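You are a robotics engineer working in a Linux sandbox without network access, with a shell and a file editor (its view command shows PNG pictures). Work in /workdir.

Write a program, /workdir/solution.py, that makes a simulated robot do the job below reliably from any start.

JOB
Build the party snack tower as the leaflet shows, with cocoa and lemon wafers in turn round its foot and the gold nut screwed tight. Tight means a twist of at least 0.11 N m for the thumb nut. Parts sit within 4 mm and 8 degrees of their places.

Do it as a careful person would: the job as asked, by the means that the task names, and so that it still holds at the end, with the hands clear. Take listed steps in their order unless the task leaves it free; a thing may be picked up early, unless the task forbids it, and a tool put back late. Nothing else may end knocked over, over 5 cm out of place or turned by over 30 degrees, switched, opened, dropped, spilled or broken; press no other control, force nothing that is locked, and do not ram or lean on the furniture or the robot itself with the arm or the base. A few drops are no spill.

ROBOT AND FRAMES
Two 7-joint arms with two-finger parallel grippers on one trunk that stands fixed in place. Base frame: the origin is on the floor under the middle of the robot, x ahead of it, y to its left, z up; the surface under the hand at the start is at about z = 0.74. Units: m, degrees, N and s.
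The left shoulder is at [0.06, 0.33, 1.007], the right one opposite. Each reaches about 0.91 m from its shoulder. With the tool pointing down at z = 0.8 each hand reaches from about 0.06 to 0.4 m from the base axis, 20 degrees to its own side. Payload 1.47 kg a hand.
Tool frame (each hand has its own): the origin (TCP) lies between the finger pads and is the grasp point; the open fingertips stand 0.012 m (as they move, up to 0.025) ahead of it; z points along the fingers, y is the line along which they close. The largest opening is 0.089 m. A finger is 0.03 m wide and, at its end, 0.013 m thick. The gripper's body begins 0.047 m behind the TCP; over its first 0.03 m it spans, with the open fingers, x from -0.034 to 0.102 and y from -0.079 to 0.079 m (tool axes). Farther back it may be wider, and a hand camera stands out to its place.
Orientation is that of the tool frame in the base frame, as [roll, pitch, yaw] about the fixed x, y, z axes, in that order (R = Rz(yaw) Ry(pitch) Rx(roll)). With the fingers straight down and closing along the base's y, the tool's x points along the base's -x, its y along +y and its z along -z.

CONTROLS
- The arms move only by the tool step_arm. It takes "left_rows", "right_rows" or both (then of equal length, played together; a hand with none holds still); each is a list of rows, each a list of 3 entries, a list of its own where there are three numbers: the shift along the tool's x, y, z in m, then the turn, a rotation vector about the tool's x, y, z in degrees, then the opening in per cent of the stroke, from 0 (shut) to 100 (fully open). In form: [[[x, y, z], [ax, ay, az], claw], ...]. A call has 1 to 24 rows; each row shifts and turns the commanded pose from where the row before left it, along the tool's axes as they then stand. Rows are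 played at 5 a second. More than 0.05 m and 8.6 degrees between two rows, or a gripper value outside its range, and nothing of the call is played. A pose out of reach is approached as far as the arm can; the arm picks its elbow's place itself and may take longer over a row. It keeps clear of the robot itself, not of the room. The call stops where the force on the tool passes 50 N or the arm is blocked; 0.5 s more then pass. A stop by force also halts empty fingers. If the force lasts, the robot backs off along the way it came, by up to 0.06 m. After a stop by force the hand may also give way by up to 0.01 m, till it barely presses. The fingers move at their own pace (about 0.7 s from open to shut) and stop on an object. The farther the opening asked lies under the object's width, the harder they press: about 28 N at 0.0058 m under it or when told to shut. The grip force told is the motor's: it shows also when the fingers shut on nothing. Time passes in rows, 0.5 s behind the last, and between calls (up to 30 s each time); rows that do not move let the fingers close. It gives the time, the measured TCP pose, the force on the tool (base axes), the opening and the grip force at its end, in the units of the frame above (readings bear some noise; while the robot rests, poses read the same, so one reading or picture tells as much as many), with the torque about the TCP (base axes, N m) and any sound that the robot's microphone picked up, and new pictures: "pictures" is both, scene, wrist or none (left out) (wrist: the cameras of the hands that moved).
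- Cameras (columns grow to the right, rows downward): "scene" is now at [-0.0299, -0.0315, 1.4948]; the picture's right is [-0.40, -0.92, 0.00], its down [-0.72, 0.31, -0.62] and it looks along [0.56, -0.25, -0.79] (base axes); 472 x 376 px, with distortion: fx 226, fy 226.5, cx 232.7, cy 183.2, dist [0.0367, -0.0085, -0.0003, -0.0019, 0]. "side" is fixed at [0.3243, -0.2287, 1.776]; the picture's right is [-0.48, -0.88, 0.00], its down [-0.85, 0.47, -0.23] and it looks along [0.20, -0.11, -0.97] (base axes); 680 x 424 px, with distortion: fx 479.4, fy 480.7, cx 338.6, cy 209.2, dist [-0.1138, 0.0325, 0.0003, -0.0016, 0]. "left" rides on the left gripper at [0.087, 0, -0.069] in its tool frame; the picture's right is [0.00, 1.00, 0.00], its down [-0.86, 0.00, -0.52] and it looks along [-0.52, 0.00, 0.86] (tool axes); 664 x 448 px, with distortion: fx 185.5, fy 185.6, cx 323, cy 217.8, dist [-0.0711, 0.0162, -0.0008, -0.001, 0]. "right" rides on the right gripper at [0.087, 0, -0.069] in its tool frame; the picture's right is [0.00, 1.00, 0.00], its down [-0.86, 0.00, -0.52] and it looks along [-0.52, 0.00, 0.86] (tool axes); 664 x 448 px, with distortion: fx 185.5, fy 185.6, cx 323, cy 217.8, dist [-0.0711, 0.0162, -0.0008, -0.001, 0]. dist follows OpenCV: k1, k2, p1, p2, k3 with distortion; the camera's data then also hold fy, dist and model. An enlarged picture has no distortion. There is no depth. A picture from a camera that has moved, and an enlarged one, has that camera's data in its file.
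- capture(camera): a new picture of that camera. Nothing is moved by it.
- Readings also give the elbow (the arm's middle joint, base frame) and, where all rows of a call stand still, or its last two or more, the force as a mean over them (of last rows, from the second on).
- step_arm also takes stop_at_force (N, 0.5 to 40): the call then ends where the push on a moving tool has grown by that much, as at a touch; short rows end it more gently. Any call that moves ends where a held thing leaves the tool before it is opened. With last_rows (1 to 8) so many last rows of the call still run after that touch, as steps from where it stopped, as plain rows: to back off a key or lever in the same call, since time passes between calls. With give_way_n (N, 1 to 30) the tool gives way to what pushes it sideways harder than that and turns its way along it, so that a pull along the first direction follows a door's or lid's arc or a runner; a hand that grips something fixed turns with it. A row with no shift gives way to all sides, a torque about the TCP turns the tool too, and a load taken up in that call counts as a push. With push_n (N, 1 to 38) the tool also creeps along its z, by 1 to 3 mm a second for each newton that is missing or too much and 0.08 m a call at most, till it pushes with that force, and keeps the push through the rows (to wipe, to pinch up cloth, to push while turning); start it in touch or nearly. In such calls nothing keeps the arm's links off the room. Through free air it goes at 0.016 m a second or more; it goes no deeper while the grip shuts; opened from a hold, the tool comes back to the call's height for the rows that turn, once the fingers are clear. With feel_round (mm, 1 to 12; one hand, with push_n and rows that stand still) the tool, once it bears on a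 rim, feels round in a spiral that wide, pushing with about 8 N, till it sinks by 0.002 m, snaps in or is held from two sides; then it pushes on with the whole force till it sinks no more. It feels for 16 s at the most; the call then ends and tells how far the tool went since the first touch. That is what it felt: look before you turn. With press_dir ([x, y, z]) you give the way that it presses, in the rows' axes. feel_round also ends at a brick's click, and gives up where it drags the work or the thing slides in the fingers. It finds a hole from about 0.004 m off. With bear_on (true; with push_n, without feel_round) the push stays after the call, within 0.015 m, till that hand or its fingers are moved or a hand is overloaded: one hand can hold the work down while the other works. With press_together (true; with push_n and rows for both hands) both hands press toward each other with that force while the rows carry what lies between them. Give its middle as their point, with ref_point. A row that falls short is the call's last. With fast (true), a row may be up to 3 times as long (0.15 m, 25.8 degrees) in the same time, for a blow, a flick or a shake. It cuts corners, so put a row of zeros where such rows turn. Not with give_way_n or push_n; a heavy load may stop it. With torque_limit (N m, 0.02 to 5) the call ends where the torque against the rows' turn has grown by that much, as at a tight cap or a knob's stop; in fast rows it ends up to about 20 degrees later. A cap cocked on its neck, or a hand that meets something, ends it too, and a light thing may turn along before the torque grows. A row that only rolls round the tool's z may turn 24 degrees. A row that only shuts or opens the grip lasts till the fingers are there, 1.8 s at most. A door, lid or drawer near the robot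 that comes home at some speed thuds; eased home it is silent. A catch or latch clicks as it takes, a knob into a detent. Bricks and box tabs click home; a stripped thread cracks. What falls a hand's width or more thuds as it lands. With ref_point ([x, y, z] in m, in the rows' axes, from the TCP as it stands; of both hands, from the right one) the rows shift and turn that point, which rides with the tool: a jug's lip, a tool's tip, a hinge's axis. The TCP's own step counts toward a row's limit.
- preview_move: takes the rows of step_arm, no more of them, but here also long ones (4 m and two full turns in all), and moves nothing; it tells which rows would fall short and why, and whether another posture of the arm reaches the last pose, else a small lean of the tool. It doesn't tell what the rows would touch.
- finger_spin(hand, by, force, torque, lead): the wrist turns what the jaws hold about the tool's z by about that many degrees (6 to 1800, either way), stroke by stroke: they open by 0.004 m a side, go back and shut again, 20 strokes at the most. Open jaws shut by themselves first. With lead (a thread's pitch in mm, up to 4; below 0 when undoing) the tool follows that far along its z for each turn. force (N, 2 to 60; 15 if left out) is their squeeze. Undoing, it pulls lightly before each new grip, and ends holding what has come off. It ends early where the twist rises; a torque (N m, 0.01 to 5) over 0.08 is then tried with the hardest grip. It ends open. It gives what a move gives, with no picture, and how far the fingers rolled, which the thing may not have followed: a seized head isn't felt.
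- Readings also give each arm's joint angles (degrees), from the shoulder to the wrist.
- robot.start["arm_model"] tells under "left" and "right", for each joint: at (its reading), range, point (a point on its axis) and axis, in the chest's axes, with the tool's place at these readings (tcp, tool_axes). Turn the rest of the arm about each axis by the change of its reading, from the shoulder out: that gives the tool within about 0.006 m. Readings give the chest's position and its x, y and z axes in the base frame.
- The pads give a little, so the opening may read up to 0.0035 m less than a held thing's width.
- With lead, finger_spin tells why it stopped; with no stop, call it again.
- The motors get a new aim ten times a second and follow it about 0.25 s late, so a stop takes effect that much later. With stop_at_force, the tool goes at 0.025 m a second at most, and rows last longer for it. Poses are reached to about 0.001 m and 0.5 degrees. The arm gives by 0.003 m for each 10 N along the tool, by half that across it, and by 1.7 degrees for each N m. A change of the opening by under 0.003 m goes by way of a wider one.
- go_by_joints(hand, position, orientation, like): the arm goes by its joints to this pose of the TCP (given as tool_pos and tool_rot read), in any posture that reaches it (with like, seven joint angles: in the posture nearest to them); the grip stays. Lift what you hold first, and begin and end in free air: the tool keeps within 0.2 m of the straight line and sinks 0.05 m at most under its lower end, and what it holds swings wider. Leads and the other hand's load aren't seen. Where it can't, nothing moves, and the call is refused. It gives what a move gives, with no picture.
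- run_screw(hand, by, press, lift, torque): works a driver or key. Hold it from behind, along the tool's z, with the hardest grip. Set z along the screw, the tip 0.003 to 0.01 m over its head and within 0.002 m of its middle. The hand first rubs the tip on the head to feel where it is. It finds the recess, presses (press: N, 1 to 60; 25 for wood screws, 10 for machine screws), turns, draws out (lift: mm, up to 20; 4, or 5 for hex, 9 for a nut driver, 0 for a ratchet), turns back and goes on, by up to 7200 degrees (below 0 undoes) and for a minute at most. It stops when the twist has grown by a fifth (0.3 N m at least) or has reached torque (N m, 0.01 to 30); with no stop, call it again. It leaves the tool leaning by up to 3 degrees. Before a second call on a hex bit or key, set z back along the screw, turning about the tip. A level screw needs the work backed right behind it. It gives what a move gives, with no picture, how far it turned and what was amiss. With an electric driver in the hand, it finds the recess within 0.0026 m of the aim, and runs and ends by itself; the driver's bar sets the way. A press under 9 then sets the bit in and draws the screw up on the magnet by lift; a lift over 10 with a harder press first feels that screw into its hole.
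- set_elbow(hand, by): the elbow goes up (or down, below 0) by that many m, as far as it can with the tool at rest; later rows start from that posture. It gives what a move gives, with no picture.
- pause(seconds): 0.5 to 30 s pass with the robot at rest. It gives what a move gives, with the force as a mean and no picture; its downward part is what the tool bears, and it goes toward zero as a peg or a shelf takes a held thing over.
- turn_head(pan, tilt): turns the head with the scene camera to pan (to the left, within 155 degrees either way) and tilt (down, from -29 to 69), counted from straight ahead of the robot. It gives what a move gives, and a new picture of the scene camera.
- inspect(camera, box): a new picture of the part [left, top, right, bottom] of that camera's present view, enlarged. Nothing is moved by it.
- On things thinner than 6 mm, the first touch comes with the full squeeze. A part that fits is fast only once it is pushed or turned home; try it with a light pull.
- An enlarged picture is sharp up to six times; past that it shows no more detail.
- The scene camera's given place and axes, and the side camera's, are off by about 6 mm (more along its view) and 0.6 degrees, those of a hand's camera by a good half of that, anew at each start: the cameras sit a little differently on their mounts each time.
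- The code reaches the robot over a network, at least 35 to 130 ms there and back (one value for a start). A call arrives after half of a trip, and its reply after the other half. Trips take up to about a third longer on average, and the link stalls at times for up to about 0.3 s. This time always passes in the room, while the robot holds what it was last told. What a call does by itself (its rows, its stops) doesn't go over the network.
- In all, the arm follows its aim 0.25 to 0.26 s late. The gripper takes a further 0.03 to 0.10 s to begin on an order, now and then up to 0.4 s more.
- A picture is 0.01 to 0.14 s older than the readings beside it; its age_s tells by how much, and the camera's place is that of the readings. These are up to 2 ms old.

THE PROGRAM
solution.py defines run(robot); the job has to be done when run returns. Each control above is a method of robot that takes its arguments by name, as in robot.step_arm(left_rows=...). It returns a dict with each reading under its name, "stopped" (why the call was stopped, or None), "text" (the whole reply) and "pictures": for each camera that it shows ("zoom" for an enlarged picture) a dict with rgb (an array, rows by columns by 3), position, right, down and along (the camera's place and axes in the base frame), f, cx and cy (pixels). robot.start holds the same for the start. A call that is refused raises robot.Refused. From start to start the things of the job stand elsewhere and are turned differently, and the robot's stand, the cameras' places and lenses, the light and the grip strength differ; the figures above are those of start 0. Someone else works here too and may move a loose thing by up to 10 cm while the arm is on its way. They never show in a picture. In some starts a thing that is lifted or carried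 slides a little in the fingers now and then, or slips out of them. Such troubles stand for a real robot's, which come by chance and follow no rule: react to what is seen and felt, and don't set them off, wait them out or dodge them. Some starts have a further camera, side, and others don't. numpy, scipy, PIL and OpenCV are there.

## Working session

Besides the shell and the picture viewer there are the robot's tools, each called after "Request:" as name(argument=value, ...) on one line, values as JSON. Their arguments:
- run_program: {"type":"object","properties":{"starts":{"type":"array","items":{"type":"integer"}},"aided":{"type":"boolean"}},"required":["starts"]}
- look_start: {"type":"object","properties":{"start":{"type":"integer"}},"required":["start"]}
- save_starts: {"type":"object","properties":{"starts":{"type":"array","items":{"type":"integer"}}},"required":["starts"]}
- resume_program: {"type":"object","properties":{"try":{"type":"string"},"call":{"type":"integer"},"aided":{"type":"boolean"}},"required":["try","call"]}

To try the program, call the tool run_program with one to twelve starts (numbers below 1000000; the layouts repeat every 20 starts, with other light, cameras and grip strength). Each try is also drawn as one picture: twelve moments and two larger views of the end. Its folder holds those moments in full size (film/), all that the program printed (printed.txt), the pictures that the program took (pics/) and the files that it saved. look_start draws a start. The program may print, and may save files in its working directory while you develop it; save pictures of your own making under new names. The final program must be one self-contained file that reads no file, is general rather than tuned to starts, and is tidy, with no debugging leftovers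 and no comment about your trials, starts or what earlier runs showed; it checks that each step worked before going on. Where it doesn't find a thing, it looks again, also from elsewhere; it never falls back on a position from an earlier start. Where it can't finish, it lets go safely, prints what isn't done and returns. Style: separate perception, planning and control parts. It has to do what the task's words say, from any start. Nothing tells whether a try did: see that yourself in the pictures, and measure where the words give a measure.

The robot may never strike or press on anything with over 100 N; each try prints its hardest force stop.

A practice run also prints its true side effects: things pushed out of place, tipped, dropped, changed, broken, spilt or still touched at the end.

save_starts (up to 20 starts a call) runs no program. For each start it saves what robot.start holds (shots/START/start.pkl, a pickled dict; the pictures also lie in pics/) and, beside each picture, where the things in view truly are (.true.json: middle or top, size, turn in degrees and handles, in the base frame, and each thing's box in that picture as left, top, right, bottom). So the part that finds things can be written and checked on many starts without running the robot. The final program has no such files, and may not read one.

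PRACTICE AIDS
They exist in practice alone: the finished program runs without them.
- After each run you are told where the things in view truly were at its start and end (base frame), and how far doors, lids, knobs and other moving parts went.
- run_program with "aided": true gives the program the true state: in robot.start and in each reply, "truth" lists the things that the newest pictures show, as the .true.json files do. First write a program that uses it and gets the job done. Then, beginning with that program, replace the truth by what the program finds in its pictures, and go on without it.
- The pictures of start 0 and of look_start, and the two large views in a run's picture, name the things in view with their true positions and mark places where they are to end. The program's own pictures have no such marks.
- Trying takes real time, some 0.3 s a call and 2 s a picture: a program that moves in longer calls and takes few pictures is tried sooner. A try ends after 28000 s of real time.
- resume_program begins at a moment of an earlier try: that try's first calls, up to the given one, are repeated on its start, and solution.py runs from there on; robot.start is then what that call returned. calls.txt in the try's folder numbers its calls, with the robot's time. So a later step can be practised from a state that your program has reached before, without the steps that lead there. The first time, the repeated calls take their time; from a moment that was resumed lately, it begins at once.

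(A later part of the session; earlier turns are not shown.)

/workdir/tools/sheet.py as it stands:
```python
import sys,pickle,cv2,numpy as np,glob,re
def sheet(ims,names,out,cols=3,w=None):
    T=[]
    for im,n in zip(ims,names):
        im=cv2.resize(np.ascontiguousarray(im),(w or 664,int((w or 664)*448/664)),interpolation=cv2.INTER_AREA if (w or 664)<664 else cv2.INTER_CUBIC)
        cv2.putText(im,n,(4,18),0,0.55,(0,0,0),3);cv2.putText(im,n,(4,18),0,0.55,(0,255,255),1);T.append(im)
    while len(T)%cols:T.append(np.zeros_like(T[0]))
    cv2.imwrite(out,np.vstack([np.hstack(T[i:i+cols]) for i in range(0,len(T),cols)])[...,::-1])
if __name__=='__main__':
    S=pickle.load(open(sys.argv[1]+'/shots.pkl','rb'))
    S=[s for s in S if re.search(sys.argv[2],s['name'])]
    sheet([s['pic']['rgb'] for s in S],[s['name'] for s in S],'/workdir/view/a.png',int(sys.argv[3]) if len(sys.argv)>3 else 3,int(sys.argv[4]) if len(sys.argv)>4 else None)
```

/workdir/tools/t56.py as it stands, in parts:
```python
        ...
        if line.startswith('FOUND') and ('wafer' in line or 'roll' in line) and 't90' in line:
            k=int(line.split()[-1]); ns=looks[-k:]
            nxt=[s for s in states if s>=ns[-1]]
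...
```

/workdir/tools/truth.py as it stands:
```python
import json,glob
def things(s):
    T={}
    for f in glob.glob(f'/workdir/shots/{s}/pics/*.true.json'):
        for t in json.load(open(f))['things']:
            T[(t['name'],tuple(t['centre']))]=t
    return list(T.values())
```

```bash
cd /workdir; cat src/d_planning.py
```

```text
# ======================================================================================================
# Planning
# ======================================================================================================

class Mishap(Exception):
    """A step did not go as planned."""


class Kinematics:
    """Forward and inverse kinematics of one arm, with the elbow kept upright."""
    WRIST = 0.247
    LOW, HIGH = np.array([[-140, -105, -90, 16, -120, 8, -173], [140, 105, 90, 178, 120, 160, 173]])

    def __init__(self, start, side):
        model = start["arm_model"][side]
        chest = shift(*start["chest position"])
        chest[:3, :3] = np.array(start["chest axes"]).T
        self.readings = np.radians(model["at"])
        self.points = carry(chest, np.array(model["point"]))
        self.axes = unit(np.array(model["axis"]) @ chest[:3, :3].T)
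        self.tool = chest @ pose_of(model["tcp"], np.array(model["tool_axes"]).T)
        self.shoulder = self.points[0]

    def forward(self, joints):
        """Tool poses, and each joint's point and axis, for rows of joint angles in radians."""
        pose, points, axes = np.tile(np.eye(4), (len(joints), 1, 1)), [], []
        for point, axis, angles in zip(self.points, self.axes, (joints - self.readings).T[..., None, None]):
            points.append(pose[:, :3, :3] @ point + pose[:, :3, 3])
            axes.append(pose[:, :3, :3] @ axis)
            cross, link = np.cross(np.eye(3), axis), np.tile(np.eye(4), (len(joints), 1, 1))
            link[:, :3, :3] += np.sin(angles) * cross + (1 - np.cos(angles)) * (cross @ cross)
            link[:, :3, 3] = point - link[:, :3, :3] @ point
            pose = pose @ link
        return pose @ self.tool, np.stack(points, 1), np.stack(axes, 1)

    def solve(self, tools):
        """Joint angles for a stack of tool poses, and by how many degrees each stays inside the easy range."""
        goal, along, free = tools[:, :3, 3], tools[:, :3, 2], [0, 1, 3, 4, 5]
        wrist = goal - self.WRIST * along - self.shoulder
        joints = np.tile(np.radians([0.0, 10, 0, 90, 0, 70, 0]), (len(tools), 1))
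        joints[:, 0] = np.arctan2(wrist[:, 1], wrist[:, 0]) * np.sign(self.axes[0, 2])
        for _ in range(18):
            pose, points, axes = self.forward(joints)
            error = np.c_[goal - pose[:, :3, 3], 0.3 * (along - pose[:, :3, 2])]
            slopes = np.concatenate([np.cross(axes[:, free], pose[:, None, :3, 3] - points[:, free]),
                                     0.3 * np.cross(axes[:, free], pose[:, None, :3, 2])], 2)
            step = np.linalg.solve(slopes @ slopes.swapaxes(1, 2) + 1e-4 * np.eye(5), slopes @ error[..., None])[..., 0]
            joints[:, free] += step / np.maximum(1, np.abs(step).max(1, keepdims=True) / 0.35)
        have, want = pose[:, :3, 0], tools[:, :3, 0]
        joints[:, 6] = np.arctan2((np.cross(have, want) * axes[:, 6]).sum(1), (have * want).sum(1))
        margin = np.minimum(np.degrees(joints) - self.LOW, self.HIGH - np.degrees(joints)).min(1)
        return joints, np.where(np.linalg.norm(error, axis=1) < 0.001, margin, -90.0)

    def first_reached(self, tools):
        """The first of the tool poses that the arm reaches with ease."""
        tools = np.array(tools)
        reached = np.flatnonzero(self.solve(tools)[1] > 1)
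        if not len(reached):
            raise Mishap("a place is out of reach")
        return tools[reached[0]]


class Terrain:
    """The heights of all that stands on the table, widened by each of a row of safety margins.

    What is clear of it at one pose is clear all the way straight up from there.
    """

    def __init__(self, scene, parts, chart, widenings, ground):
        backdrop = scene.backdrop[scene.chart.index(chart.low + chart.cell * np.indices(chart.size).transpose(1, 2, 0))]
        heights = np.where(backdrop > 0, scene.table + backdrop, ground).astype(np.float32)
        for part in parts:
            points = carry(part.pose, part.shape.cloud)
            points = points[np.argsort(points[:, 2])]
            cells = chart.index(points)
            heights[cells] = np.maximum(heights[cells], points[:, 2])
        self.chart, self.layers = chart, {}
        for count in range(1, max(widenings) + 1):
            pattern = cv2.MORPH_RECT if count % 2 else cv2.MORPH_CROSS
            heights = cv2.dilate(heights, cv2.getStructuringElement(pattern, (3, 3)))
            if count in widenings:
                self.layers[count * chart.cell] = heights + count * chart.cell

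    def clearance(self, poses, points):
        """For each pose, the widest margin that the points keep."""
        world = carry(poses.astype(np.float32), points.astype(np.float32))
        cells, result = self.chart.index(world), np.zeros(len(poses))
        for margin, heights in self.layers.items():
            result[(world[..., 2] > heights[cells]).all(1)] = margin
        return result


class Grip:
    """A way to take a part.

    The fingers close across `width`, and reach `lead` past the point about which the hand leans. They stay `skim`
    above the table and above the part's own `floor`. With it the part is let go `short` of its place, and the hand
    then backs out by `retreat`. A grip that is not `final` only serves to put the part somewhere handier.
    """

    def __init__(self, width, point, yaw=0, leans=(0, 15, 30, 45, 60, 90), lead=0.01, floor=-1.0, skim=0.002,
                 short=0.0, retreat=0.0, final=True, cost=0):
        self.width, self.floor, self.skim, self.short, self.retreat = width, floor, skim, short, retreat
        self.final, self.cost = final, cost
        self.wide, self.loose = width + 0.013, max(width + 0.007 * (width > 0.005), 0.006)
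        self.tools = np.array([shift(*point) @ pointing_down(yaw, lean) @ shift(0, 0, lead - fingertip(width))
                               for lean in sorted({*leans, *(-lean for lean in leans)})])

    def gap(self, part, tools, table):
        """How far the shut fingertips stay above the table or the part's floor, at one tool pose or at a stack."""
        tips = np.array([[x, y, fingertip(self.width)] for x in (-0.015, 0.015) for y in (-0.02, 0.02)])
        return carry(tools, tips)[..., 2].min(-1) - max(table, part.pose[2, 3] + self.floor)


def collar_grips(collar, lean, short):
    point = (0, collar.corners[:, 1].max() - 0.001, collar.height - 0.014)
    return [Grip(0.002, point, yaw, leans, lead=0, short=short, final=leans == (lean,))
            for yaw in (0, 180) for leans in ((lean,), (15 - 15 * (lean > 0), 35))]


LYING = (30, 45, 60, 90)
WAFER_GRIPS = [Grip(0.04, (0, 0.008, 0.08), 90), Grip(0.04, (0, -0.008, 0.08), 90),
               Grip(0.02, (0, 0, 0.08), final=False), Grip(0.04, (0, 0, 0.045), 90, (90,), final=False),
               Grip(0.02, (0, 0, 0.045), 0, (90,), final=False)]
GRIPS = {
    POST: [Grip(0.024, (0, 0, 0.1185)), Grip(0.0277, (0, 0, 0.115), 90, LYING, cost=10),
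           Grip(0.0277, (0, 0, 0.075), 90, LYING, cost=20), Grip(0.0277, (0, 0, 0.03), 90, (90,), final=False)],
    COCOA: WAFER_GRIPS,
    LEMON: WAFER_GRIPS,
    LARGE_COLLAR: collar_grips(LARGE_COLLAR, 19, 0.046),
    TIER: [Grip(0.032, (0, 0, 0.0187), yaw, (0, 12), lead=0, floor=0.0175, skim=0.001) for yaw in (0, 30)],
    NUT: [Grip(0.03, (0, 0, 0.025), leans=(0,), lead=0.008),
          Grip(0.03, (0, 0, 0.025), leans=(20, 45, 60, 90, 135), lead=0.008, final=False)],
    ROLL: [Grip(0.02, (0, 0, 0.059)), Grip(0.02, (0, 0, 0.03), leans=(90,), final=False)],
    SMALL_COLLAR: collar_grips(SMALL_COLLAR, 0, 0.006),
    STAR: [Grip(0.008, (0, 0, 0.065)),
           Grip(0.008, (0, 0, 0.021), 90, (35, 45, 55, 90), lead=0.004, skim=0, short=0.007, retreat=0.03, cost=10)],
}


class Load(Part):
    """A part in the fingers: its pose in the tool's frame, where it came from, and the tries made to fit it."""

    def __init__(self, part, tool, grip):
        super().__init__(part.shape, inverse(tool) @ part.pose)
        self.origin, self.grip, self.tries = part.pose, grip, 0


def hand_points(opening, load=None):
    skin = hand_model(round(1000 * opening))[1]
    return skin if load is None else np.r_[skin, carry(load.pose, load.shape.edges[:, :3])]


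def finger_bearing(load):
    """In which direction from a held collar's middle the ends of the fingers are."""
    finger = inverse(load.pose) @ [0, 0, fingertip(0) - 0.012, 1]
    return np.degrees(np.arctan2(finger[1], finger[0]))


def slot_spins(slot, load):
    """Turns of the part about its axis that are as good as the slot's own pose."""
    if slot.shape in COLLARS:
        return BASE.spins() @ turn(Z, -finger_bearing(load))
    return BASE.spins() if slot.shape is STAR else slot.shape.spins()


class Planner:
    """Chooses grips, places and ways through the air for one arm."""

    def __init__(self, kinematics, scene):
        self.kinematics, self.scene, self.failed = kinematics, scene, []

    def site(self, centre, parts):
        chart = Chart(centre[:2] - 0.3, centre[:2] + 0.3, 0.0015)
        near = [part for part in parts if np.linalg.norm(part.middle - centre) < 0.45]
        return Terrain(self.scene, near, chart, (1, 2, 3, 5, 8, 13), 0.0)

    def strain(self, tools, opening, terrain, lift=0.1):
        """How awkward each tool pose is; infinite where the hand has no room or cannot come straight down."""
        costs = np.full(len(tools), np.inf)
        level = np.flatnonzero((tilt(tools) > 117) & (np.abs(tools[:, 2, 1]) < 0.4))
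        if len(level):
            tools = tools[level]
            column = np.concatenate([raised(tools, height) for height in (0, lift, lift + 0.07)])
            margins = self.kinematics.solve(column)[1].reshape(3, -1)
            points = hand_points(opening)
            ease, room = margins[:2].min(0), terrain.clearance(tools, points)
            room[carry(tools, points[points[:, 2] < -0.02])[..., 2].min(1) < self.scene.table + 0.006] = 0
            cost = (0.04 / np.maximum(room, 1e-4) + 0.4 * np.maximum(0, 15 - ease) + 4 * (margins[2] < 2)
                    + (180 - tilt(tools)) / 8)
            for pose in self.failed:
                cost += 25 * (np.abs((tools - pose) * [1, 1, 1, 10]).max((1, 2)) < 0.15)
            costs[level] = np.where((room > 0) & (ease > 3), cost, np.inf)
        return costs

    def has_room(self, part, tool, opening):
        terrain = self.site(part.middle, self.scene.parts(but=part))
        return np.isfinite(self.strain(tool[None], opening, terrain)[0])

    def takes(self, part):
        """For each grip and lean, the easiest way to take the part: (cost, tool pose, load)."""
        terrain, options = self.site(part.middle, self.scene.parts(but=part)), []
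        for grip in GRIPS[part.shape]:
            tools = (part.pose @ part.shape.spins() @ grip.tools[:, None]).reshape(-1, 4, 4)
            rises = np.maximum(0, grip.skim - grip.gap(part, tools, self.scene.table))
            tools[:, 2, 3] += rises
            costs = self.strain(tools, grip.wide, terrain) + grip.cost + np.where(rises > 0.019, np.inf, 200 * rises)
            for cost, row in zip(costs.reshape(len(grip.tools), -1), tools.reshape(len(grip.tools), -1, 4, 4)):
                if np.isfinite(cost.min()):
                    tool = row[cost.argmin()]
                    options.append((cost.min(), tool, Load(part, tool, grip)))
        return sorted(options, key=lambda option: option[0])

    def fittings(self, loads, slots):
        """Yields for each load the easiest way to set it into one of the slots: (cost, slot, spin)."""
        tower = self.scene.tower
        collar = any(slot.shape in COLLARS for slot in slots)
        terrain = self.site(tower.pose[:3, 3], self.scene.loose if collar else self.scene.parts())
        for load in loads:
            ways = [(slot, spin) for slot in slots if slot.shape is load.shape for spin in slot_spins(slot, load)]
            if not (ways and load.grip.final):
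                yield np.inf, None, None
                continue
            tools = np.array([raised(tower.place_of(slot), load.grip.short) @ spin @ inverse(load.pose)
                              for slot, spin in ways])
            costs = self.strain(tools, load.grip.loose, terrain, ways[0][0].over + 0.04)
            yield costs.min(), *ways[costs.argmin()]

    def fitting(self, load, slots):
        return next(self.fittings([load], slots))

    def elbow_room(self, but):
        """For each cell of the table, how far it is from anything but bare wood and the given part."""
        chart, free = self.scene.chart, np.uint8(self.scene.bare)
        if but is not None:
            free[chart.index(carry(but.pose, but.shape.cloud))] = 1
        for part in self.scene.parts(but):
            free[chart.index(carry(part.pose, part.shape.cloud))] = 0
        return cv2.distanceTransform(free * (self.scene.backdrop == 0), cv2.DIST_L2, 5) * chart.cell

    def free_spots(self, shape, rest, but):
        """Places on bare wood with room round them, within easy reach."""
        chart = self.scene.chart
        room = self.elbow_room(but) - np.linalg.norm(carry(rest, shape.corners)[:, :2], axis=1).max()
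        places = chart.low + chart.cell * np.indices(chart.size).transpose(1, 2, 0)
        reach = np.linalg.norm(places - self.kinematics.shoulder[:2], axis=-1)
        score = np.where(room > 0.015, 1 + 4 * np.minimum(room, 0.07) - np.abs(reach - 0.5), 0).astype(np.float32)
        return [shift(*chart.place(*cell), self.scene.table) for cell in peaks(score, 4)]

    def standings(self, loads, rest, but=None):
        """For each load, the ways to put it on the table in the given rest, the easiest first: (cost, its pose)."""
        found = [[] for _ in loads]
        if loads[0].shape is STAR and tilt(rest) < 1:
            return found
        for spot in self.free_spots(loads[0].shape, rest, but):
            terrain = self.site(spot[:3, 3], self.scene.parts(but))
            poses = np.array([spot @ turn(Z, yaw) @ rest for yaw in range(0, 360, 30)])
            for ways, load in zip(found, loads):
                costs = self.strain(poses @ inverse(load.pose), load.grip.wide, terrain)
                ways += [(cost, pose) for cost, pose in zip(costs, poses) if np.isfinite(cost)]
        return [sorted(ways, key=lambda way: way[0]) for ways in found]

    def lay_by(self, load, slots):
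        """Where to put a load down: if possible so that it can go from there straight into one of the slots."""
        poses = [pose for rest in load.shape.rests for _, pose in self.standings([load], rest)[0][:24]]
        handy = (pose for pose in poses if self.direct([Part(load.shape, pose)], slots))
        return next(handy, poses[0] if poses else load.origin)

    def direct(self, parts, slots):
        """The easiest way to take one of the parts and set it into a slot: (part, tool pose, load), or None."""
        ways = sorted(((cost, part, tool, load) for part in parts for cost, tool, load in self.takes(part)[:10]),
                      key=lambda way: way[0])
        least, best = np.inf, None
        for (cost, *way), fitting in zip(ways, self.fittings([way[3] for way in ways], slots)):
            if cost + fitting[0] < least:
                least, best = cost + fitting[0], way
            if least < cost + 6:
                break
        return best

    def indirect(self, parts):
        """The easiest way to take one of the parts and put it elsewhere, upright if it can be, or None."""
        for index, part in itertools.product(range(3), parts):
            options = self.takes(part)[:10] if index < len(part.shape.rests) else []
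            if options:
                stands = self.standings([load for _, _, load in options], part.shape.rests[index], part)
                totals = [option[0] + ways[0][0] if ways else np.inf for option, ways in zip(options, stands)]
                if np.isfinite(totals).any():
                    return (part, *options[int(np.argmin(totals))][1:])
        return None

    def raking(self, part):
        """A tool pose with the shut fingers on top of a hemmed-in part, and the shift that draws it into the open."""
        cloud, room = carry(part.pose, part.shape.cloud), self.elbow_room(part)

        def freedom(way):
            return sum(np.sqrt(room[self.scene.chart.index(cloud + share * way)]).mean() for share in (0.3, 0.6, 1))
        way = max(np.c_[polygon(0.045, 16), np.zeros(16)], key=freedom)
        spot = cloud[np.argmax(cloud[:, 2] - 0.15 * np.linalg.norm((cloud - part.middle)[:, :2], axis=1))]
        tools = np.array([shift(*spot + 0.15 * way) @ pointing_down(yaw) @ shift(0, 0, -fingertip(0))
                          for yaw in range(0, 360, 15)])
        terrain = self.site(part.middle, self.scene.parts(but=part))
        costs = self.strain(tools, 0, terrain) + self.strain(shift(*way) @ tools, 0, terrain)
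        if np.isinf(costs.min()):
            raise Mishap(f"there is no way to take the {part.shape.name}")
        return tools[costs.argmin()], way

    def route(self, start, posture, goal, points):
        """Poses that lead up from the start, across by the joints, and to a place straight above the goal."""
        scene, lifts = self.scene, np.array([0, 0.025, 0.05, 0.08, 0.11, 0.15, 0.19, 0.24, 0.3])
        chart = Chart(scene.chart.low, scene.chart.place(*scene.chart.size), 0.005)
        terrain = Terrain(scene, scene.parts(), chart, (1, 2, 5), scene.table)

        def stops(poses, costs):
            joints, margins = self.kinematics.solve(np.array(poses))
            return [stop for stop, margin in zip(zip(costs, poses, joints), margins) if margin > -3]

        def room(first, second):
            count = 4 + int(np.degrees(np.abs(second - first) * [3, 3, 3, 3, 2, 2, 1]).max() / 8)
            return terrain.clearance(self.kinematics.forward(np.linspace(first, second, count))[0], points).min()

        ups, downs = (stops([raised(pose, lift) for lift in lifts], lifts) for pose in (start, goal))
        ups = [(0, start, np.radians(posture))] + [up for up in ups if up[0] > 0]
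        middle = (start[:3, 3] + goal[:3, 3] + self.kinematics.shoulder) / 3 + 0.1 * X
        via = shift(*middle[:2], scene.table + 0.3) @ pointing_down(180, 10)
        vias = stops([via, raised(via, 0.12)], (0.4, 0.5))
        routes = [(up, down) for up in ups for down in downs] + list(itertools.product(ups, vias, downs))
        legs = functools.cache(lambda first, second: room(np.array(first), np.array(second)))
        for margin in (0.02, 0.009, 0.004):
            for way in sorted(routes, key=lambda way: sum(stop[0] for stop in way)):
                if all(legs(tuple(a[2]), tuple(b[2])) > margin for a, b in zip(way, way[1:])):
                    return [stop[1] for stop in way]
        raise Mishap("there is no clear way through the air")
```

```bash
cd /workdir; cat src/e_control.py
```

```text
# ======================================================================================================
# Control
# ======================================================================================================

class Arm:
    """One arm with its gripper and its camera."""
    STROKE = 0.0888

    def __init__(self, robot, side):
        self.robot, self.side, self.readings = robot, side, dict(robot.start)
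        self.kinematics, self.camera = Kinematics(robot.start, side), Camera()
        self.lens = robot.start["pictures"][side]
        self.mount = inverse(self.pose) @ camera_pose(self.lens)
        self.aim, self.width, self.load = self.pose, self.STROKE, None

    def call(self, control, **arguments):
        try:
            reply = getattr(self.robot, control)(**arguments)
        except self.robot.Refused as refusal:
            self.aim = self.pose
            raise Mishap(f"{control} was refused: {refusal}") from refusal
        self.readings.update(reply)
        return reply

    def reading(self, name):
        return self.readings[f"{self.side}_{name}"]

    @property
    def pose(self):
        return pose_of(self.reading("tool_pos"),
                       Rotation.from_euler("xyz", self.reading("tool_rot"), degrees=True).as_matrix())

    def holds(self, width):
        return max(0.0012, width - 0.006) < self.reading("opening") < width + 0.006

    def check_load(self):
        if self.load is not None and self.reading("opening") < max(0.0012, self.load.grip.width / 2):
            name, self.load = self.load.shape.name, None
            raise Mishap(f"the {name} has slipped out of the fingers")

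    def play(self, path, **options):
        """Plays one row for each pose of the path; tells whether the arm went all the way."""
        for first in range(0, len(path), 24):
            rows = []
            for pose in path[first:first + 24]:
                rows.append([(inverse(self.aim) @ pose)[:3, 3].tolist(), rotation_between(self.aim, pose).tolist(),
                             float(np.clip(100 * self.width / self.STROKE, 0, 100))])
                self.aim = pose
            stopped = self.call("step_arm", **{f"{self.side}_rows": rows}, pictures="none", **options)["stopped"]
            if stopped or "push_n" in options or distance(self.aim, self.pose) > 0.006:
                self.aim = self.pose
            self.check_load()
            if stopped:
                return False
        return True

    def glide(self, goal, stride=0.012, **options):
        """Goes along a straight line; tells whether the arm got there."""
        count = int(max(distance(self.aim, goal) / stride, np.linalg.norm(rotation_between(self.aim, goal)) / 4)) + 1
        return self.play([blend(self.aim, goal, (k + 1) / count) for k in range(count)], **options)

    def feel_to(self, goal, force=6, stride=0.005):
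        """Goes slowly along a straight line and stops at a touch; tells whether the arm got there."""
        return self.glide(goal, stride, stop_at_force=force)

    def rest(self):
        """Lets the arm come to rest, and counts the next move from where it then is."""
        self.call("pause", seconds=0.5)
        self.aim = self.pose
        self.check_load()

    def settle(self, goal):
        """Takes out what is left of the tool's error at a goal close by."""
        for _ in range(2):
            self.rest()
            if np.linalg.norm((self.aim - goal)[:2, 3]) < 0.0008:
                break
            self.glide(goal, 0.002)

    def swing(self, goal, splits=2):
        """Goes by the joints; a way that is refused as a whole is gone in halves."""
        joints = self.kinematics.solve(goal[None])[0]
        angles = Rotation.from_matrix(goal[:3, :3]).as_euler("xyz", degrees=True)
        try:
            stopped = self.call("go_by_joints", hand=self.side, position=goal[:3, 3].tolist(),
                                orientation=angles.tolist(), like=np.degrees(joints[0]).tolist())["stopped"]
        except Mishap:
            if not splits:
                raise
            middle = self.kinematics.forward((self.kinematics.solve(self.pose[None])[0] + joints) / 2)[0][0]
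            self.swing(middle, splits - 1)
            self.swing(goal, splits - 1)
            return
        self.aim = self.pose if stopped else goal
        self.check_load()
        if stopped:
            raise Mishap(f"the arm stopped on its way: {stopped}")

    def spin(self, degrees, opening):
        """Spins what the fingers hold down a thread, and leaves them open; tells whether the twist rose."""
        stopped = self.call("finger_spin", hand=self.side, by=degrees, lead=THREAD_PITCH, torque=0.07)["stopped"]
        self.aim, self.width = self.pose, opening
        return bool(stopped)

    def unwind(self, goal):
        """Rolls the hand back towards the middle of the wrist's range, on the axis of a goal close by."""
        roll = (self.reading("joint angles")[6] + 30) * np.sign(self.kinematics.axes[6] @ self.kinematics.tool[:3, 2])
        start = goal @ turn(Z, heading(inverse(goal) @ self.aim))
        self.play([start @ turn(Z, -angle) for angle in np.linspace(0, roll, 2 + int(abs(roll) / 8))])

    def twist(self):
        """The torque with which the fingers turn what they hold clockwise, seen from above."""
        self.call("pause", seconds=0.5)
        return self.reading("ft_torque")[2]

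    def set_fingers(self, width):
        if width != self.width:
            self.width = width
            self.play([self.aim])

    def let_go(self):
        grip, self.load = self.load.grip, None
        self.set_fingers(grip.loose)
        if grip.retreat:
            self.feel_to(self.aim @ shift(0, 0, -grip.retreat))

    def look(self, points):
        """A view, enlarged as far as it still holds the points."""
        self.rest()
        size = np.array(self.lens["rgb"].shape[1::-1])
        local = carry(inverse(self.pose @ self.mount), points)
        pixels = self.lens["f"] * local[:, :2] / np.maximum(local[:, 2:], 0.02) + [self.lens["cx"], self.lens["cy"]]
        low, high = pixels.min(0).clip(0, size), pixels.max(0).clip(0, size)
        half = size * np.clip(((high - low + 20) / size).max(), 0.42, 0.7) / 2
        middle = ((low + high) / 2).clip(half, size - half)
        box = [int(value) for value in np.r_[middle - half, middle + half]]
        picture = self.call("inspect", camera=self.side, box=box)["pictures"]["zoom"]
        return View(picture, self.camera, Part(hand_model(round(1000 * self.reading("opening")))[0], self.pose))
```

```bash
cd /workdir; cat src/f_job.py
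```

```text
# ======================================================================================================
# The job
# ======================================================================================================

PARKED = shift(0.3, 0.3, 1.08) @ pointing_down(90)
FIRST_LOOKOUTS = [(0.42, -0.2), (0.42, 0.05), (0.42, -0.5), (0.62, -0.2), (0.62, 0.05), (0.62, -0.5)]
# Places to look from, counted from the base: the usual ones, then others for what those do not show.
LOOKOUTS = [(0, 0.22), (0.2, 0.22), (0.2, -0.02), (0.2, -0.26), (0.2, -0.48), (0, -0.48), (0, -0.26), (0, -0.02)]
SPARE_LOOKOUTS = [(0.1, 0.1), (0.1, -0.14), (0.1, -0.37), (0.1, -0.62), (0.3, -0.4), (0.3, -0.14), (-0.1, -0.3),
                  (-0.1, 0.1)]
# Shifts along the tool's x and y with which a part that does not go in is tried again; x is the less sure.
PECKS = np.array([0.00065 * np.sqrt(k) * np.array([1.6 * np.cos(2.4 * k), np.sin(2.4 * k)]) for k in range(28)])
# The twist in N m to which the nut is tightened, with a good margin over what the job asks.
TIGHT = 0.2
PATIENCE = 8


def box(centre, low, high):
    """The corners of a box, given from a centre."""
    return centre + np.array(list(itertools.product(*zip(low, high))))


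class Builder:
    """Carries out the leaflet's steps with the right arm, and checks each one."""

    def __init__(self, robot):
        self.arm, self.idle_arm = Arm(robot, "right"), Arm(robot, "left")
        self.scene, self.steps = Scene(), leaflet_steps()
        self.planner = Planner(self.arm.kinematics, self.scene)
        self.unsure, self.tight, self.vain_searches, self.rakes = False, False, 0, 0

    def open_slots(self, slots=None):
        return [slot for slot in slots or itertools.chain(*self.steps) if slot not in self.scene.tower.filled]

    def wanted(self):
        return [HOLDER] + [slot.shape for slot in self.open_slots()]

    # ---- Moving and looking ----

    def travel(self, goal):
        arm = self.arm
        points = hand_points(arm.reading("opening"), arm.load)
        way = self.planner.route(arm.aim, arm.reading("joint angles"), goal, points)
        if distance(way[0], arm.aim) > 0.001 and not arm.glide(way[0]):
            raise Mishap("the hand was held back on its way up")
        for pose in way[1:]:
            arm.swing(pose)
        if distance(way[-1], goal) > 0.001 and not arm.feel_to(goal, 8):
            raise Mishap("the hand met something on its way down")

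    def rise(self, height):
        """Lifts the hand straight up, by the height or as far as it reaches."""
        lifts = [raised(self.arm.aim, lift) for lift in np.linspace(height, 0, 8)]
        self.arm.glide(self.arm.kinematics.first_reached(lifts), 0.008)

    def view_from(self, lookout, points):
        """A view of the points from a tool pose in free air, with the fingers opened out of the way."""
        self.travel(lookout)
        self.arm.set_fingers(Arm.STROKE)
        return self.arm.look(points)

    def overlook(self, spot):
        """A view of the table round a spot, from high above it."""
        spot, tool = np.r_[spot, self.scene.table], pointing_down(180, 20)
        tool = shift(*spot + 0.38 * Z - (tool @ self.arm.mount)[:3, 3]) @ tool
        inward = unit((self.arm.kinematics.shoulder - spot) * [1, 1, 0])
        lookout = self.arm.kinematics.first_reached([shift(*0.02 * k * inward) @ tool for k in range(20)])
        return self.view_from(lookout, box(spot, (-0.2, -0.36, 0), (0.29, 0.36, 0)))

    def circle(self, spot, height, aside=0.0, top=0.1):
        """Views of a spot of the table, up to the top, from each side that the hand can get to at the height."""
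        centre, views = np.r_[spot[:2], self.scene.table], []
        points = box(centre, (-0.1, -0.1, 0), (0.1, 0.1, top))
        for yaw in (60, 180, 300) if self.arm.aim[1, 0] > 0 else (300, 180, 60):
            lookout = shift(*centre + height * Z) @ pointing_down(yaw) @ shift(aside)
            with contextlib.suppress(Mishap):
                views.append(self.view_from(self.arm.kinematics.first_reached([lookout]), points))
        return views

    def calibrate(self, views):
        base = Part(BASE, self.scene.tower.pose)
        calibrate(self.arm.camera, base, views, self.scene.loose)
        self.scene.tower.pose, self.scene.table = base.pose, base.pose[2, 3]

    def survey(self):
        """Finds the base, calibrates the camera on it, and finds everything else."""
        scene, views = self.scene, []
        self.idle_arm.swing(PARKED)
        for spot in FIRST_LOOKOUTS:
            views.append(self.overlook(spot))
            if scene.tower.search(views, scene.chart, scene.table, []):
                break
        else:
            raise Mishap("the base is not to be found")
        close = self.circle(scene.tower.pose[:3, 3], 0.235, top=BASE.height)
        views += [self.overlook(scene.tower.pose[:2, 3] + offset) for offset in LOOKOUTS]
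        self.calibrate(close + closest_views(views, scene.tower.pose[:3, 3], 5))
        scene.map_table(views)
        scene.take_stock(views, self.wanted())
        self.unsure = bool(scene.missing(self.wanted()))
        if scene.having(POST):
            close += self.circle(scene.tower.pose[:3, 3], 0.13, top=BASE.height)
            self.calibrate(close + closest_views(views, scene.tower.pose[:3, 3], 5))

    def look_round(self, step):
        """Finds again whatever has moved or fallen: first near the hand, then all over the table."""
        scene, views = self.scene, []
        centre, hand = scene.tower.pose[:2, 3], self.arm.pose[:2, 3]
        if np.linalg.norm(hand - centre) < 0.13:
            self.audit(step)
        spots = sorted(centre + LOOKOUTS, key=lambda spot: np.linalg.norm(spot - hand)) + list(centre + SPARE_LOOKOUTS)
        for count, spot in enumerate(spots, 1):
            views.append(self.overlook(spot))
            if count in (2, 4, 8, 12, 16):
                near = closest_views(views, scene.tower.pose[:3, 3], 3)
                tower_seen = not near or scene.follow_tower(near)
                if self.find_missing(views[-8:]) and tower_seen:
                    break
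        else:
            self.vain_searches += not any(scene.having(slot.shape) for slot in self.open_slots(step))
        self.unsure = False

    def find_missing(self, views):
        """Seeks what is missing in the views, and looks closer at doubtful finds; tells whether all is found."""
        scene = self.scene
        doubtful = scene.take_stock(views, self.wanted(), fallen=True, least=SURE)
        if doubtful:
            views = views + [view for part in doubtful for view in self.circle(part.middle, 0.22, 0.03)]
            scene.forget(doubtful)
            scene.take_stock(views, self.wanted(), fallen=True)
        return set(scene.missing(self.wanted())) <= {HOLDER}

    def audit(self, slots):
        """Looks at the tower from all round, and notes which of the slots are filled as they should be."""
        scene, tower = self.scene, self.scene.tower
        top = tower.top - scene.table
        views = self.circle(tower.pose[:3, 3], max(top, 0.17) + 0.06, 0.07, top)
        if not scene.follow_tower(views):
            raise Mishap("the tower is not to be seen")
        for slot in slots:
            self.note(slot, *scene.examine(slot, views))

    def note(self, slot, part, seated):
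        """Books a slot as filled or open; a part that sits badly counts as loose again."""
        scene = self.scene
        scene.tower.filled = [other for other in scene.tower.filled if other is not slot] + [slot] * seated
        if part is not None:
            scene.loose = [other for other in scene.loose if not overlap(other, part)] + [part] * (not seated)

    # ---- Handling ----

    def fetch(self, slots):
        """Takes up a part for one of the slots, or else makes room to take one."""
        parts = [part for part in self.scene.loose if any(part.shape is slot.shape for slot in slots)]
        if not parts:
            raise Mishap(f"no {slots[0].shape.name} is to be found")
        choice = self.planner.direct(parts, slots) or self.planner.indirect(parts)
        if choice:
            self.pick(*choice)
        else:
            self.rake(parts[self.rakes % len(parts)])

    def hover(self, part, tool, opening):
        """Brings the hand over a tool pose at a part, and checks that part and its neighbours from there."""
        arm, scene = self.arm, self.scene
        top = max(carry(part.pose, part.shape.corners)[:, 2].max() + 0.05, scene.table + 0.135)
        self.travel(arm.kinematics.first_reached([raised(tool, lift)
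                                                  for lift in np.linspace(top - tool[2, 3], 0.04, 6)]))
        arm.set_fingers(opening)
        view = arm.look(box(part.middle, (-0.1, -0.1, -0.04), (0.1, 0.1, 0.04)))
        near = [other for other in scene.loose if np.linalg.norm(other.middle - part.middle) < 0.2]
        if not scene.check(near, [view]):
            raise Mishap("things have been moved")

    def reach_down(self, part, tool, grip):
        """Lowers the open fingers round the part; tells whether they got to the tool pose.

        The tips come forward as the fingers shut. Close above a surface they feel for it first, and back off.
        """
        arm, gap = self.arm, grip.gap(part, tool, self.scene.table)
        arm.glide(raised(tool, arm.aim[2, 3] - tool[2, 3]), 0.003)
        if gap > 0.004:
            return arm.feel_to(tool) or distance(arm.pose, tool) < 0.004
        if not arm.feel_to(raised(tool, 0.003)):
            return False
        advance = max(0, fingertip(grip.width) - fingertip(grip.wide))
        untouched = arm.feel_to(raised(tool, -gap - advance - 0.003), 2.5, 0.0015)
        return arm.glide(tool if untouched else raised(arm.aim, advance + grip.skim), 0.002)

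    def pick(self, part, tool, load):
        """Takes the part with the tool pose; where that fails, the part is forgotten and has to be found anew."""
        arm, name = self.arm, part.shape.name
        self.planner.failed.append(tool)
        self.hover(part, tool, load.grip.wide)
        tool, load.origin = part.pose @ inverse(load.pose), part.pose
        if not self.planner.has_room(part, tool, load.grip.wide):
            return
        self.scene.forget([part])
        if not self.reach_down(part, tool, load.grip):
            self.rise(0.1)
            raise Mishap(f"the hand met something on its way to the {name}")
        arm.set_fingers(0)
        if not arm.holds(load.grip.width):
            arm.set_fingers(load.grip.wide)
            self.rise(0.1)
            raise Mishap(f"the {name} was not between the fingers")
        load.pose = shift(*(inverse(arm.pose) @ tool)[:3, 3] * [1, 0, 1]) @ load.pose
        arm.load = load
        self.planner.failed.pop()

    def rake(self, part):
        """Presses a fingertip on a part that leaves no room for the fingers, and draws it into the open."""
        arm = self.arm
        self.rakes += 1
        self.hover(part, self.planner.raking(part)[0], 0)
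        tool, way = self.planner.raking(part)
        self.travel(raised(tool, 0.02))
        if not arm.feel_to(raised(tool, -0.006), 3, 0.003):
            arm.glide(shift(*way) @ arm.aim, 0.003, push_n=4)
        self.scene.forget([part])
        self.unsure = True
        self.rise(0.1)

    def look_with_load(self, points):
        """A view of the points and of the load, whose place in the fingers is measured anew."""
        arm = self.arm
        view = arm.look(np.r_[points, carry(arm.pose @ arm.load.pose, arm.load.shape.corners)])
        follow_load(arm.load, view, self.scene.parts())
        return view

    def put_down(self):
        """Sets the load on a free spot of the table."""
        arm, load = self.arm, self.arm.load
        place = self.planner.lay_by(load, [slot for slot in self.open_slots() if slot.shape is load.shape])
        self.travel(raised(place, 0.04) @ inverse(load.pose))
        self.look_with_load(place[None, :3, 3])
        arm.glide(raised(place, 0.035) @ inverse(load.pose), 0.004)
        arm.feel_to(raised(place, -0.004) @ inverse(load.pose), 4, 0.003)
        arm.let_go()
        self.scene.loose.append(Part(load.shape, place))
        self.rise(0.05)

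    def line_up(self, slots):
        """Brings the load just over a slot, measuring the tower on the way; gives the slot and the load's seat."""
        arm, scene, tower, load = self.arm, self.scene, self.scene.tower, self.arm.load
        views = []
        for close in (False, True):
            cost, slot, spin = self.planner.fitting(load, slots)
            if np.isinf(cost):
                raise Mishap(f"there is no room to set the {load.shape.name} in")
            seat = tower.place_of(slot) @ spin
            if close:
                goal = seat @ shift(0, 0, slot.over) @ inverse(load.pose)
                points = box(seat[:3, 3], (-0.06, -0.06, 0), (0.06, 0.06, 0.03))
            else:
                tool = raised(seat, max(tower.top, scene.table + 0.1) + 0.03 - seat[2, 3]) @ inverse(load.pose)
                back = -unit(tool[:3, 0] * [1, 1, 0])
                goal = arm.kinematics.first_reached([shift(*way * back - drop * Z) @ tool for drop in (0, 0.015)
                                                     for way in (0.08, 0.06, 0.04, 0.02, 0, -0.04)])
                points = box(tower.pose[:3, 3], (-0.1, -0.1, 0), (0.1, 0.1, tower.top - scene.table))
            self.travel(goal)
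            views.append(self.look_with_load(points))
            if not scene.follow_tower(views):
                raise Mishap("the tower is not to be seen")
        return slot, tower.place_of(slot) @ spin

    def insert(self, slot, seat):
        """Lowers the load into the slot, trying a little to each side if it meets the rim; tells whether it is in."""
        arm, short = self.arm, self.arm.load.grip.short
        across = unit(arm.aim[:3, 1] * [1, 1, 0])
        level_axes = np.c_[np.cross(across, Z), across]

        def tool(height, aside=(0, 0)):
            return shift(*level_axes @ aside) @ seat @ shift(0, 0, height) @ inverse(arm.load.pose)
        height = slot.depth + 0.004
        arm.glide(tool(slot.over), 0.003)
        if not arm.feel_to(tool(height), 5):
            return False
        arm.settle(tool(height))
        rim = 0.0
        for count, aside in enumerate(PECKS if slot.shape in (NUT, STAR) else 1.4 * PECKS[:18]):
            if count:
                arm.feel_to(tool(height, aside), 5, 0.001)
            arm.feel_to(tool(short - 0.002, aside), 5, 0.003)
            height = (inverse(seat) @ arm.pose @ arm.load.pose)[2, 3]
            if height < max(slot.play + short, rim - 0.6 * slot.depth):
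                return True
            rim, height = max(rim, height), height + 0.004
            arm.glide(raised(arm.aim, 0.004), 0.002)
        return False

    def lower_round_wafers(self, slot, seat):
        """Lowers the large collar, off centre till the inner finger is past the wafers' tops; tells if it went."""
        arm, short = self.arm, self.arm.load.grip.short
        outward = (seat @ turn(Z, finger_bearing(arm.load)))[:3, 0]

        def tool(height, aside):
            return shift(*aside * outward + height * Z) @ seat @ inverse(arm.load.pose)
        arm.glide(tool(slot.over, 0.0053), 0.003)
        arm.settle(tool(slot.over, 0.0053))
        for height, aside in ((short + 0.015, 0.0053), (short + 0.002, 0.0008)):
            if not arm.feel_to(tool(height, aside), 3, 0.002):
                arm.glide(raised(arm.aim, 0.001))
                break
        return (inverse(seat) @ arm.pose @ arm.load.pose)[2, 3] < slot.play + short

    def screw_down(self, seat):
        """Spins the nut down its thread and tightens it; the hand ends open round it. Tells whether it is tight."""
        arm = self.arm
        home, opening, arm.load = seat @ inverse(arm.load.pose), arm.load.grip.wide, None
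        for _ in range(6):
            stopped = arm.spin(720, opening)
            lift = 0.0005 if stopped else max(0.0005, arm.pose[2, 3] - home[2, 3] - 0.001)
            arm.unwind(raised(home, lift))
            if stopped and self.tighten(opening):
                return True
        return False

    def tighten(self, opening):
        """Turns the nut in small steps, pressing so that the tower cannot turn along; tells whether it is tight.

        The post and the tier turn along to the end of their play; they are brought back to its middle.
        """
        arm, felt, sunk = self.arm, [0.0, 0.0], 0.0
        arm.set_fingers(0)
        while len(felt) < 30 and np.mean(felt[-2:]) < TIGHT:
            sink = 0.0012 * (arm.reading("wrist_force")[2] < 5 and sunk < 0.006)
            sunk += sink
            if not arm.play([raised(arm.aim, -sink) @ turn(Z, 4 if felt[-1] < 0.1 else 2)]):
                raise Mishap("the hand was held back at the nut")
            felt.append(arm.twist())
        for _ in range(5):
            arm.play([arm.aim @ turn(Z, -1.2)])
            if arm.twist() < 0.05:
                break
        arm.play([raised(arm.aim, min(sunk, 0.002))])
        arm.play([arm.aim @ turn(Z, -3)])
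        arm.set_fingers(opening)
        return np.mean(felt[-2:]) >= TIGHT

    def place(self, slots):
        """Sets the load into one of the slots and checks that it sits there."""
        arm, scene, load = self.arm, self.scene, self.arm.load
        load.tries += 1
        slot, seat = slots[0], scene.tower.place_of(slots[0])
        if not (load.shape is NUT and np.linalg.norm((seat - load.origin)[:2, 3]) < 0.004):
            slot, seat = self.line_up(slots)
            if not (self.lower_round_wafers if load.shape is LARGE_COLLAR else self.insert)(slot, seat):
                self.planner.failed.append(seat @ inverse(load.pose))
                raise Mishap(f"the {load.shape.name} does not go in")
        if load.shape is STAR:
            slot.pose = inverse(scene.tower.pose @ scene.tower.lean) @ seat
        if load.shape is NUT:
            self.tight = self.screw_down(seat)
        else:
            arm.let_go()
        self.rise(0.11 if load.shape is LARGE_COLLAR else 0.07)
        view = arm.look(box(seat[:3, 3], (-0.09, -0.09, 0), (0.09, 0.09, load.shape.height)))
        scene.tower.filled.append(slot)
        if not (scene.follow_tower([view]) and scene.examine(slot, [view])[1]):
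            self.audit([slot])
        if load.shape is NUT and not self.tight:
            self.note(slot, scene.examine(slot, [view])[0], False)
        if slot not in scene.tower.filled:
            raise Mishap(f"the {load.shape.name} does not sit right")

    # ---- The whole job ----

    def advance(self, step):
        """One move towards finishing the step."""
        load, slots = self.arm.load, self.open_slots(step)
        if load is None:
            self.look_round(step) if self.unsure else self.fetch(slots)
        elif load.tries < 2 and np.isfinite(self.planner.fitting(load, slots)[0]):
            self.place(slots)
        else:
            self.put_down()

    def build(self, step):
        """Finishes a step, in spite of a few mishaps."""
        mishaps = 0
        for _ in range(8 * (PATIENCE + len(step))):
            if not self.open_slots(step):
                return
            try:
                self.advance(step)
            except Mishap as mishap:
                print(f"Mishap: {mishap}.")
                mishaps, self.unsure = mishaps + 1, True
                if mishaps > PATIENCE + len(step) or self.vain_searches > 2:
                    break
        raise Mishap(f"the step with the {step[0].shape.name} does not come off")

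    def finish(self):
        """Builds all steps, looks the tower over, and makes good what is then found amiss on top of it."""
        for _ in range(2):
            for step in self.steps:
                self.build(step)
            self.audit(list(itertools.chain(*self.steps[-3:])))
            if not self.open_slots():
                return

    def withdraw(self):
        """Lets go of anything still held and takes the hand clear of the tower."""
        if self.arm.load is not None:
            self.put_down()
        self.overlook(self.scene.tower.pose[:2, 3] + (0, -0.26))

    def report(self):
        missing = collections.Counter(slot.shape.name for slot in self.open_slots())
        undone = [f"{count} x {name} not in place" for name, count in missing.items()]
        undone += ["nut not tight"] * (not self.tight)
        print("Not done: " + ", ".join(undone) + "." if undone else "The tower is built and its nut is tight.")


def run(robot):
    builder = Builder(robot)
    try:
        builder.survey()
        builder.finish()
    except Mishap as mishap:
        print(f"Giving up: {mishap}.")
    try:
        builder.withdraw()
    except Mishap as mishap:
        print(f"The hand could not be taken clear: {mishap}.")
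    builder.report()
```

```bash
cd /workdir; export OMP_NUM_THREADS=1; sed -i 's/k=int(line.split()\[-1\]); ns/last=line.split()[-1]; k=int(last) if last.isdigit() else 2; ns/' tools/t56.py; cat tools/off2.py; cat tools/t33.py; cat tools/t54.py; time python3 tools/t56.py
```

```text
import sys,pickle,time,glob,os;sys.path.insert(0,'/workdir/tools')
from build import source
from truth import things
from sheet import sheet
exec(source(upto='f'))
SH = {s.name: s for s in SOUGHT + (BASE,)}
def pp(p):return '(%.1f %.1f %.1f y%.1f t%.1f)'%(*(1000*p[:3,3]),heading(p),tilt(p))
def mm(v): return '[' + ' '.join('%.1f' % (1000 * x) for x in v) + ']'
def dg(v): return '[' + ' '.join('%.1f' % x for x in v) + ']'
class FakeRobot:
    class Refused(Exception):pass
    def __init__(s,run): s.start=pickle.load(open(f'/workdir/runs/{run}/start.pkl','rb'))
def restore(b, d):
    s, a = b.scene, b.arm; slots = sum(b.steps, [])
    s.table, s.tower.pose, s.tower.lean, s.tower.filled = d['table'], d['pose'].copy(), d['lean'], [slots[i] for i in d['filled']]
    s.loose = [Part(SH[n], p) for n, p in d['loose']]; a.camera.correction, a.camera.wood, a.width, a.aim, b.unsure, b.tight = d['corr'], d['wood'], d['width'], d['aim'], d['unsure'], d['tight']
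    a.load = None
    if d['load']:
        n, pose, origin, g, tries = d['load']; a.load = Load(Part(SH[n], origin), np.eye(4), GRIPS[SH[n]][g]); a.load.pose, a.load.tries = pose, tries
    if 'bare' in d:
        s.bare = np.unpackbits(d['bare'])[:s.bare.size].reshape(s.bare.shape) > 0; s.backdrop = d['backdrop'].astype(np.float32); a.readings = d['readings']
def builder(run,n=None,kind='s'):
    b=Builder(FakeRobot(run))
    f=f'/workdir/runs/{run}/{kind}/%04d.pkl'%n if n is not None else sorted(glob.glob(f'/workdir/runs/{run}/s/*.pkl'))[0]
    d=pickle.load(open(f,'rb'));restore(b,d['state'] if kind=='v' else d);b.scene.first_views=[view(run,k,b.arm.camera) for k in numbers(run)[:12]];return b
def view(run,n,cam):
    d=pickle.load(open(f'/workdir/runs/{run}/v/%04d.pkl'%n,'rb'));pic=dict(d['pic'],rgb=cv2.imdecode(d['png'],1))
    v=View(pic,cam,Part(hand_model(round(1000*d['opening']))[0],d['tool']));v.rgb=pic['rgb'];v.n=n;return v
def numbers(run): return [int(os.path.basename(f)[:4]) for f in sorted(glob.glob(f'/workdir/runs/{run}/v/*.pkl'))]
def draw(v,parts,k=1.5,crop=None):
    im=cv2.resize(v.rgb,None,fx=k,fy=k,interpolation=cv2.INTER_CUBIC);keep,v.load=v.load,[]
    for t in traces(parts+keep,[v],[]):
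        for u in t.pixels:cv2.circle(im,(int((u[0]*k+(k-1)/2)*16),int((u[1]*k+(k-1)/2)*16)),14,(0,255,0),-1,cv2.LINE_AA,4)
    v.load=keep
    if crop is not None:
        c=(v.project(crop[0][None])[0]*k).astype(int);r=int(crop[1]*k);h=int(r*448/664)
        im=cv2.copyMakeBorder(im,r,r,r,r,0)[max(0,c[1]+r-h):c[1]+r+h,max(0,c[0]):c[0]+2*r]
    return im
from off2 import *
import off2
# t33.py RUN:STATE:COUNT[:SHAPE] : re-run take_stock on the views after a state
ims=[];names=[]
print({s.name:len(s.tumbles) for s in SOUGHT})
_fg=off2.fit_guesses
def fg(shape,poses,*a,**k):
    t=time.process_time();f=_fg(shape,poses,*a,**k);print('   ',shape.name,len(poses),[int(100*x) for x,_ in f[:6]],pp(f[0][1].pose) if f else '','%.0fs'%(time.process_time()-t));return f
off2.fit_guesses=fg
for arg in sys.argv[1:]:
    run,n,count=arg.split(':')[:3];n=int(n);b=builder(run,n)
    vs=[view(run,k,b.arm.camera) for k in [k for k in numbers(run) if k>n][:int(count)]]
    if len(arg.split(':'))>3: b.scene.loose=[p for p in b.scene.loose if p.shape.name!=arg.split(':')[3]]
    before=list(b.scene.loose);t=time.process_time();ok=b.scene.take_stock(vs,b.wanted(),True,SURE)
    print(arg,ok,'%.0fs'%(time.process_time()-t))
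    for p in b.scene.loose:
        if p not in before:
            near=closest_views(vs,p.middle);print('  NEW',p.shape.name,pp(p.pose),mm(p.middle),agreement(p,near,b.scene.parts()))
            ims.append(draw(near[0],[p],k=2,crop=(p.middle,110)));names.append(arg[4:])
if ims: sheet(ims,names,'/workdir/view/a.png',3,440)
exec(open('/workdir/tools/off2.py').read())
for run in sys.argv[1:]:
    b=builder(run); line=[]
    for f in sorted(glob.glob(f'/workdir/runs/{run}/s/*.pkl')):
        d=pickle.load(open(f,'rb'))
        if d['load'] or d['unsure']: continue
        restore(b,d)
        step=next((s for s in b.steps if b.open_slots(s)),None)
        if step is None: continue
        slots=b.open_slots(step); parts=[p for p in b.scene.loose if any(p.shape is s.shape for s in slots)]
        if not parts: continue
        c=b.planner.direct(parts,slots)
        line.append('%s:%s'%(parts[0].shape.name[:3], 'NONE' if c is None else '%d'%(180-tilt(c[1]))))
    print(run,' '.join(line),flush=True)
21
real	0m7.382s
user	0m4.624s
sys	0m1.917s
```

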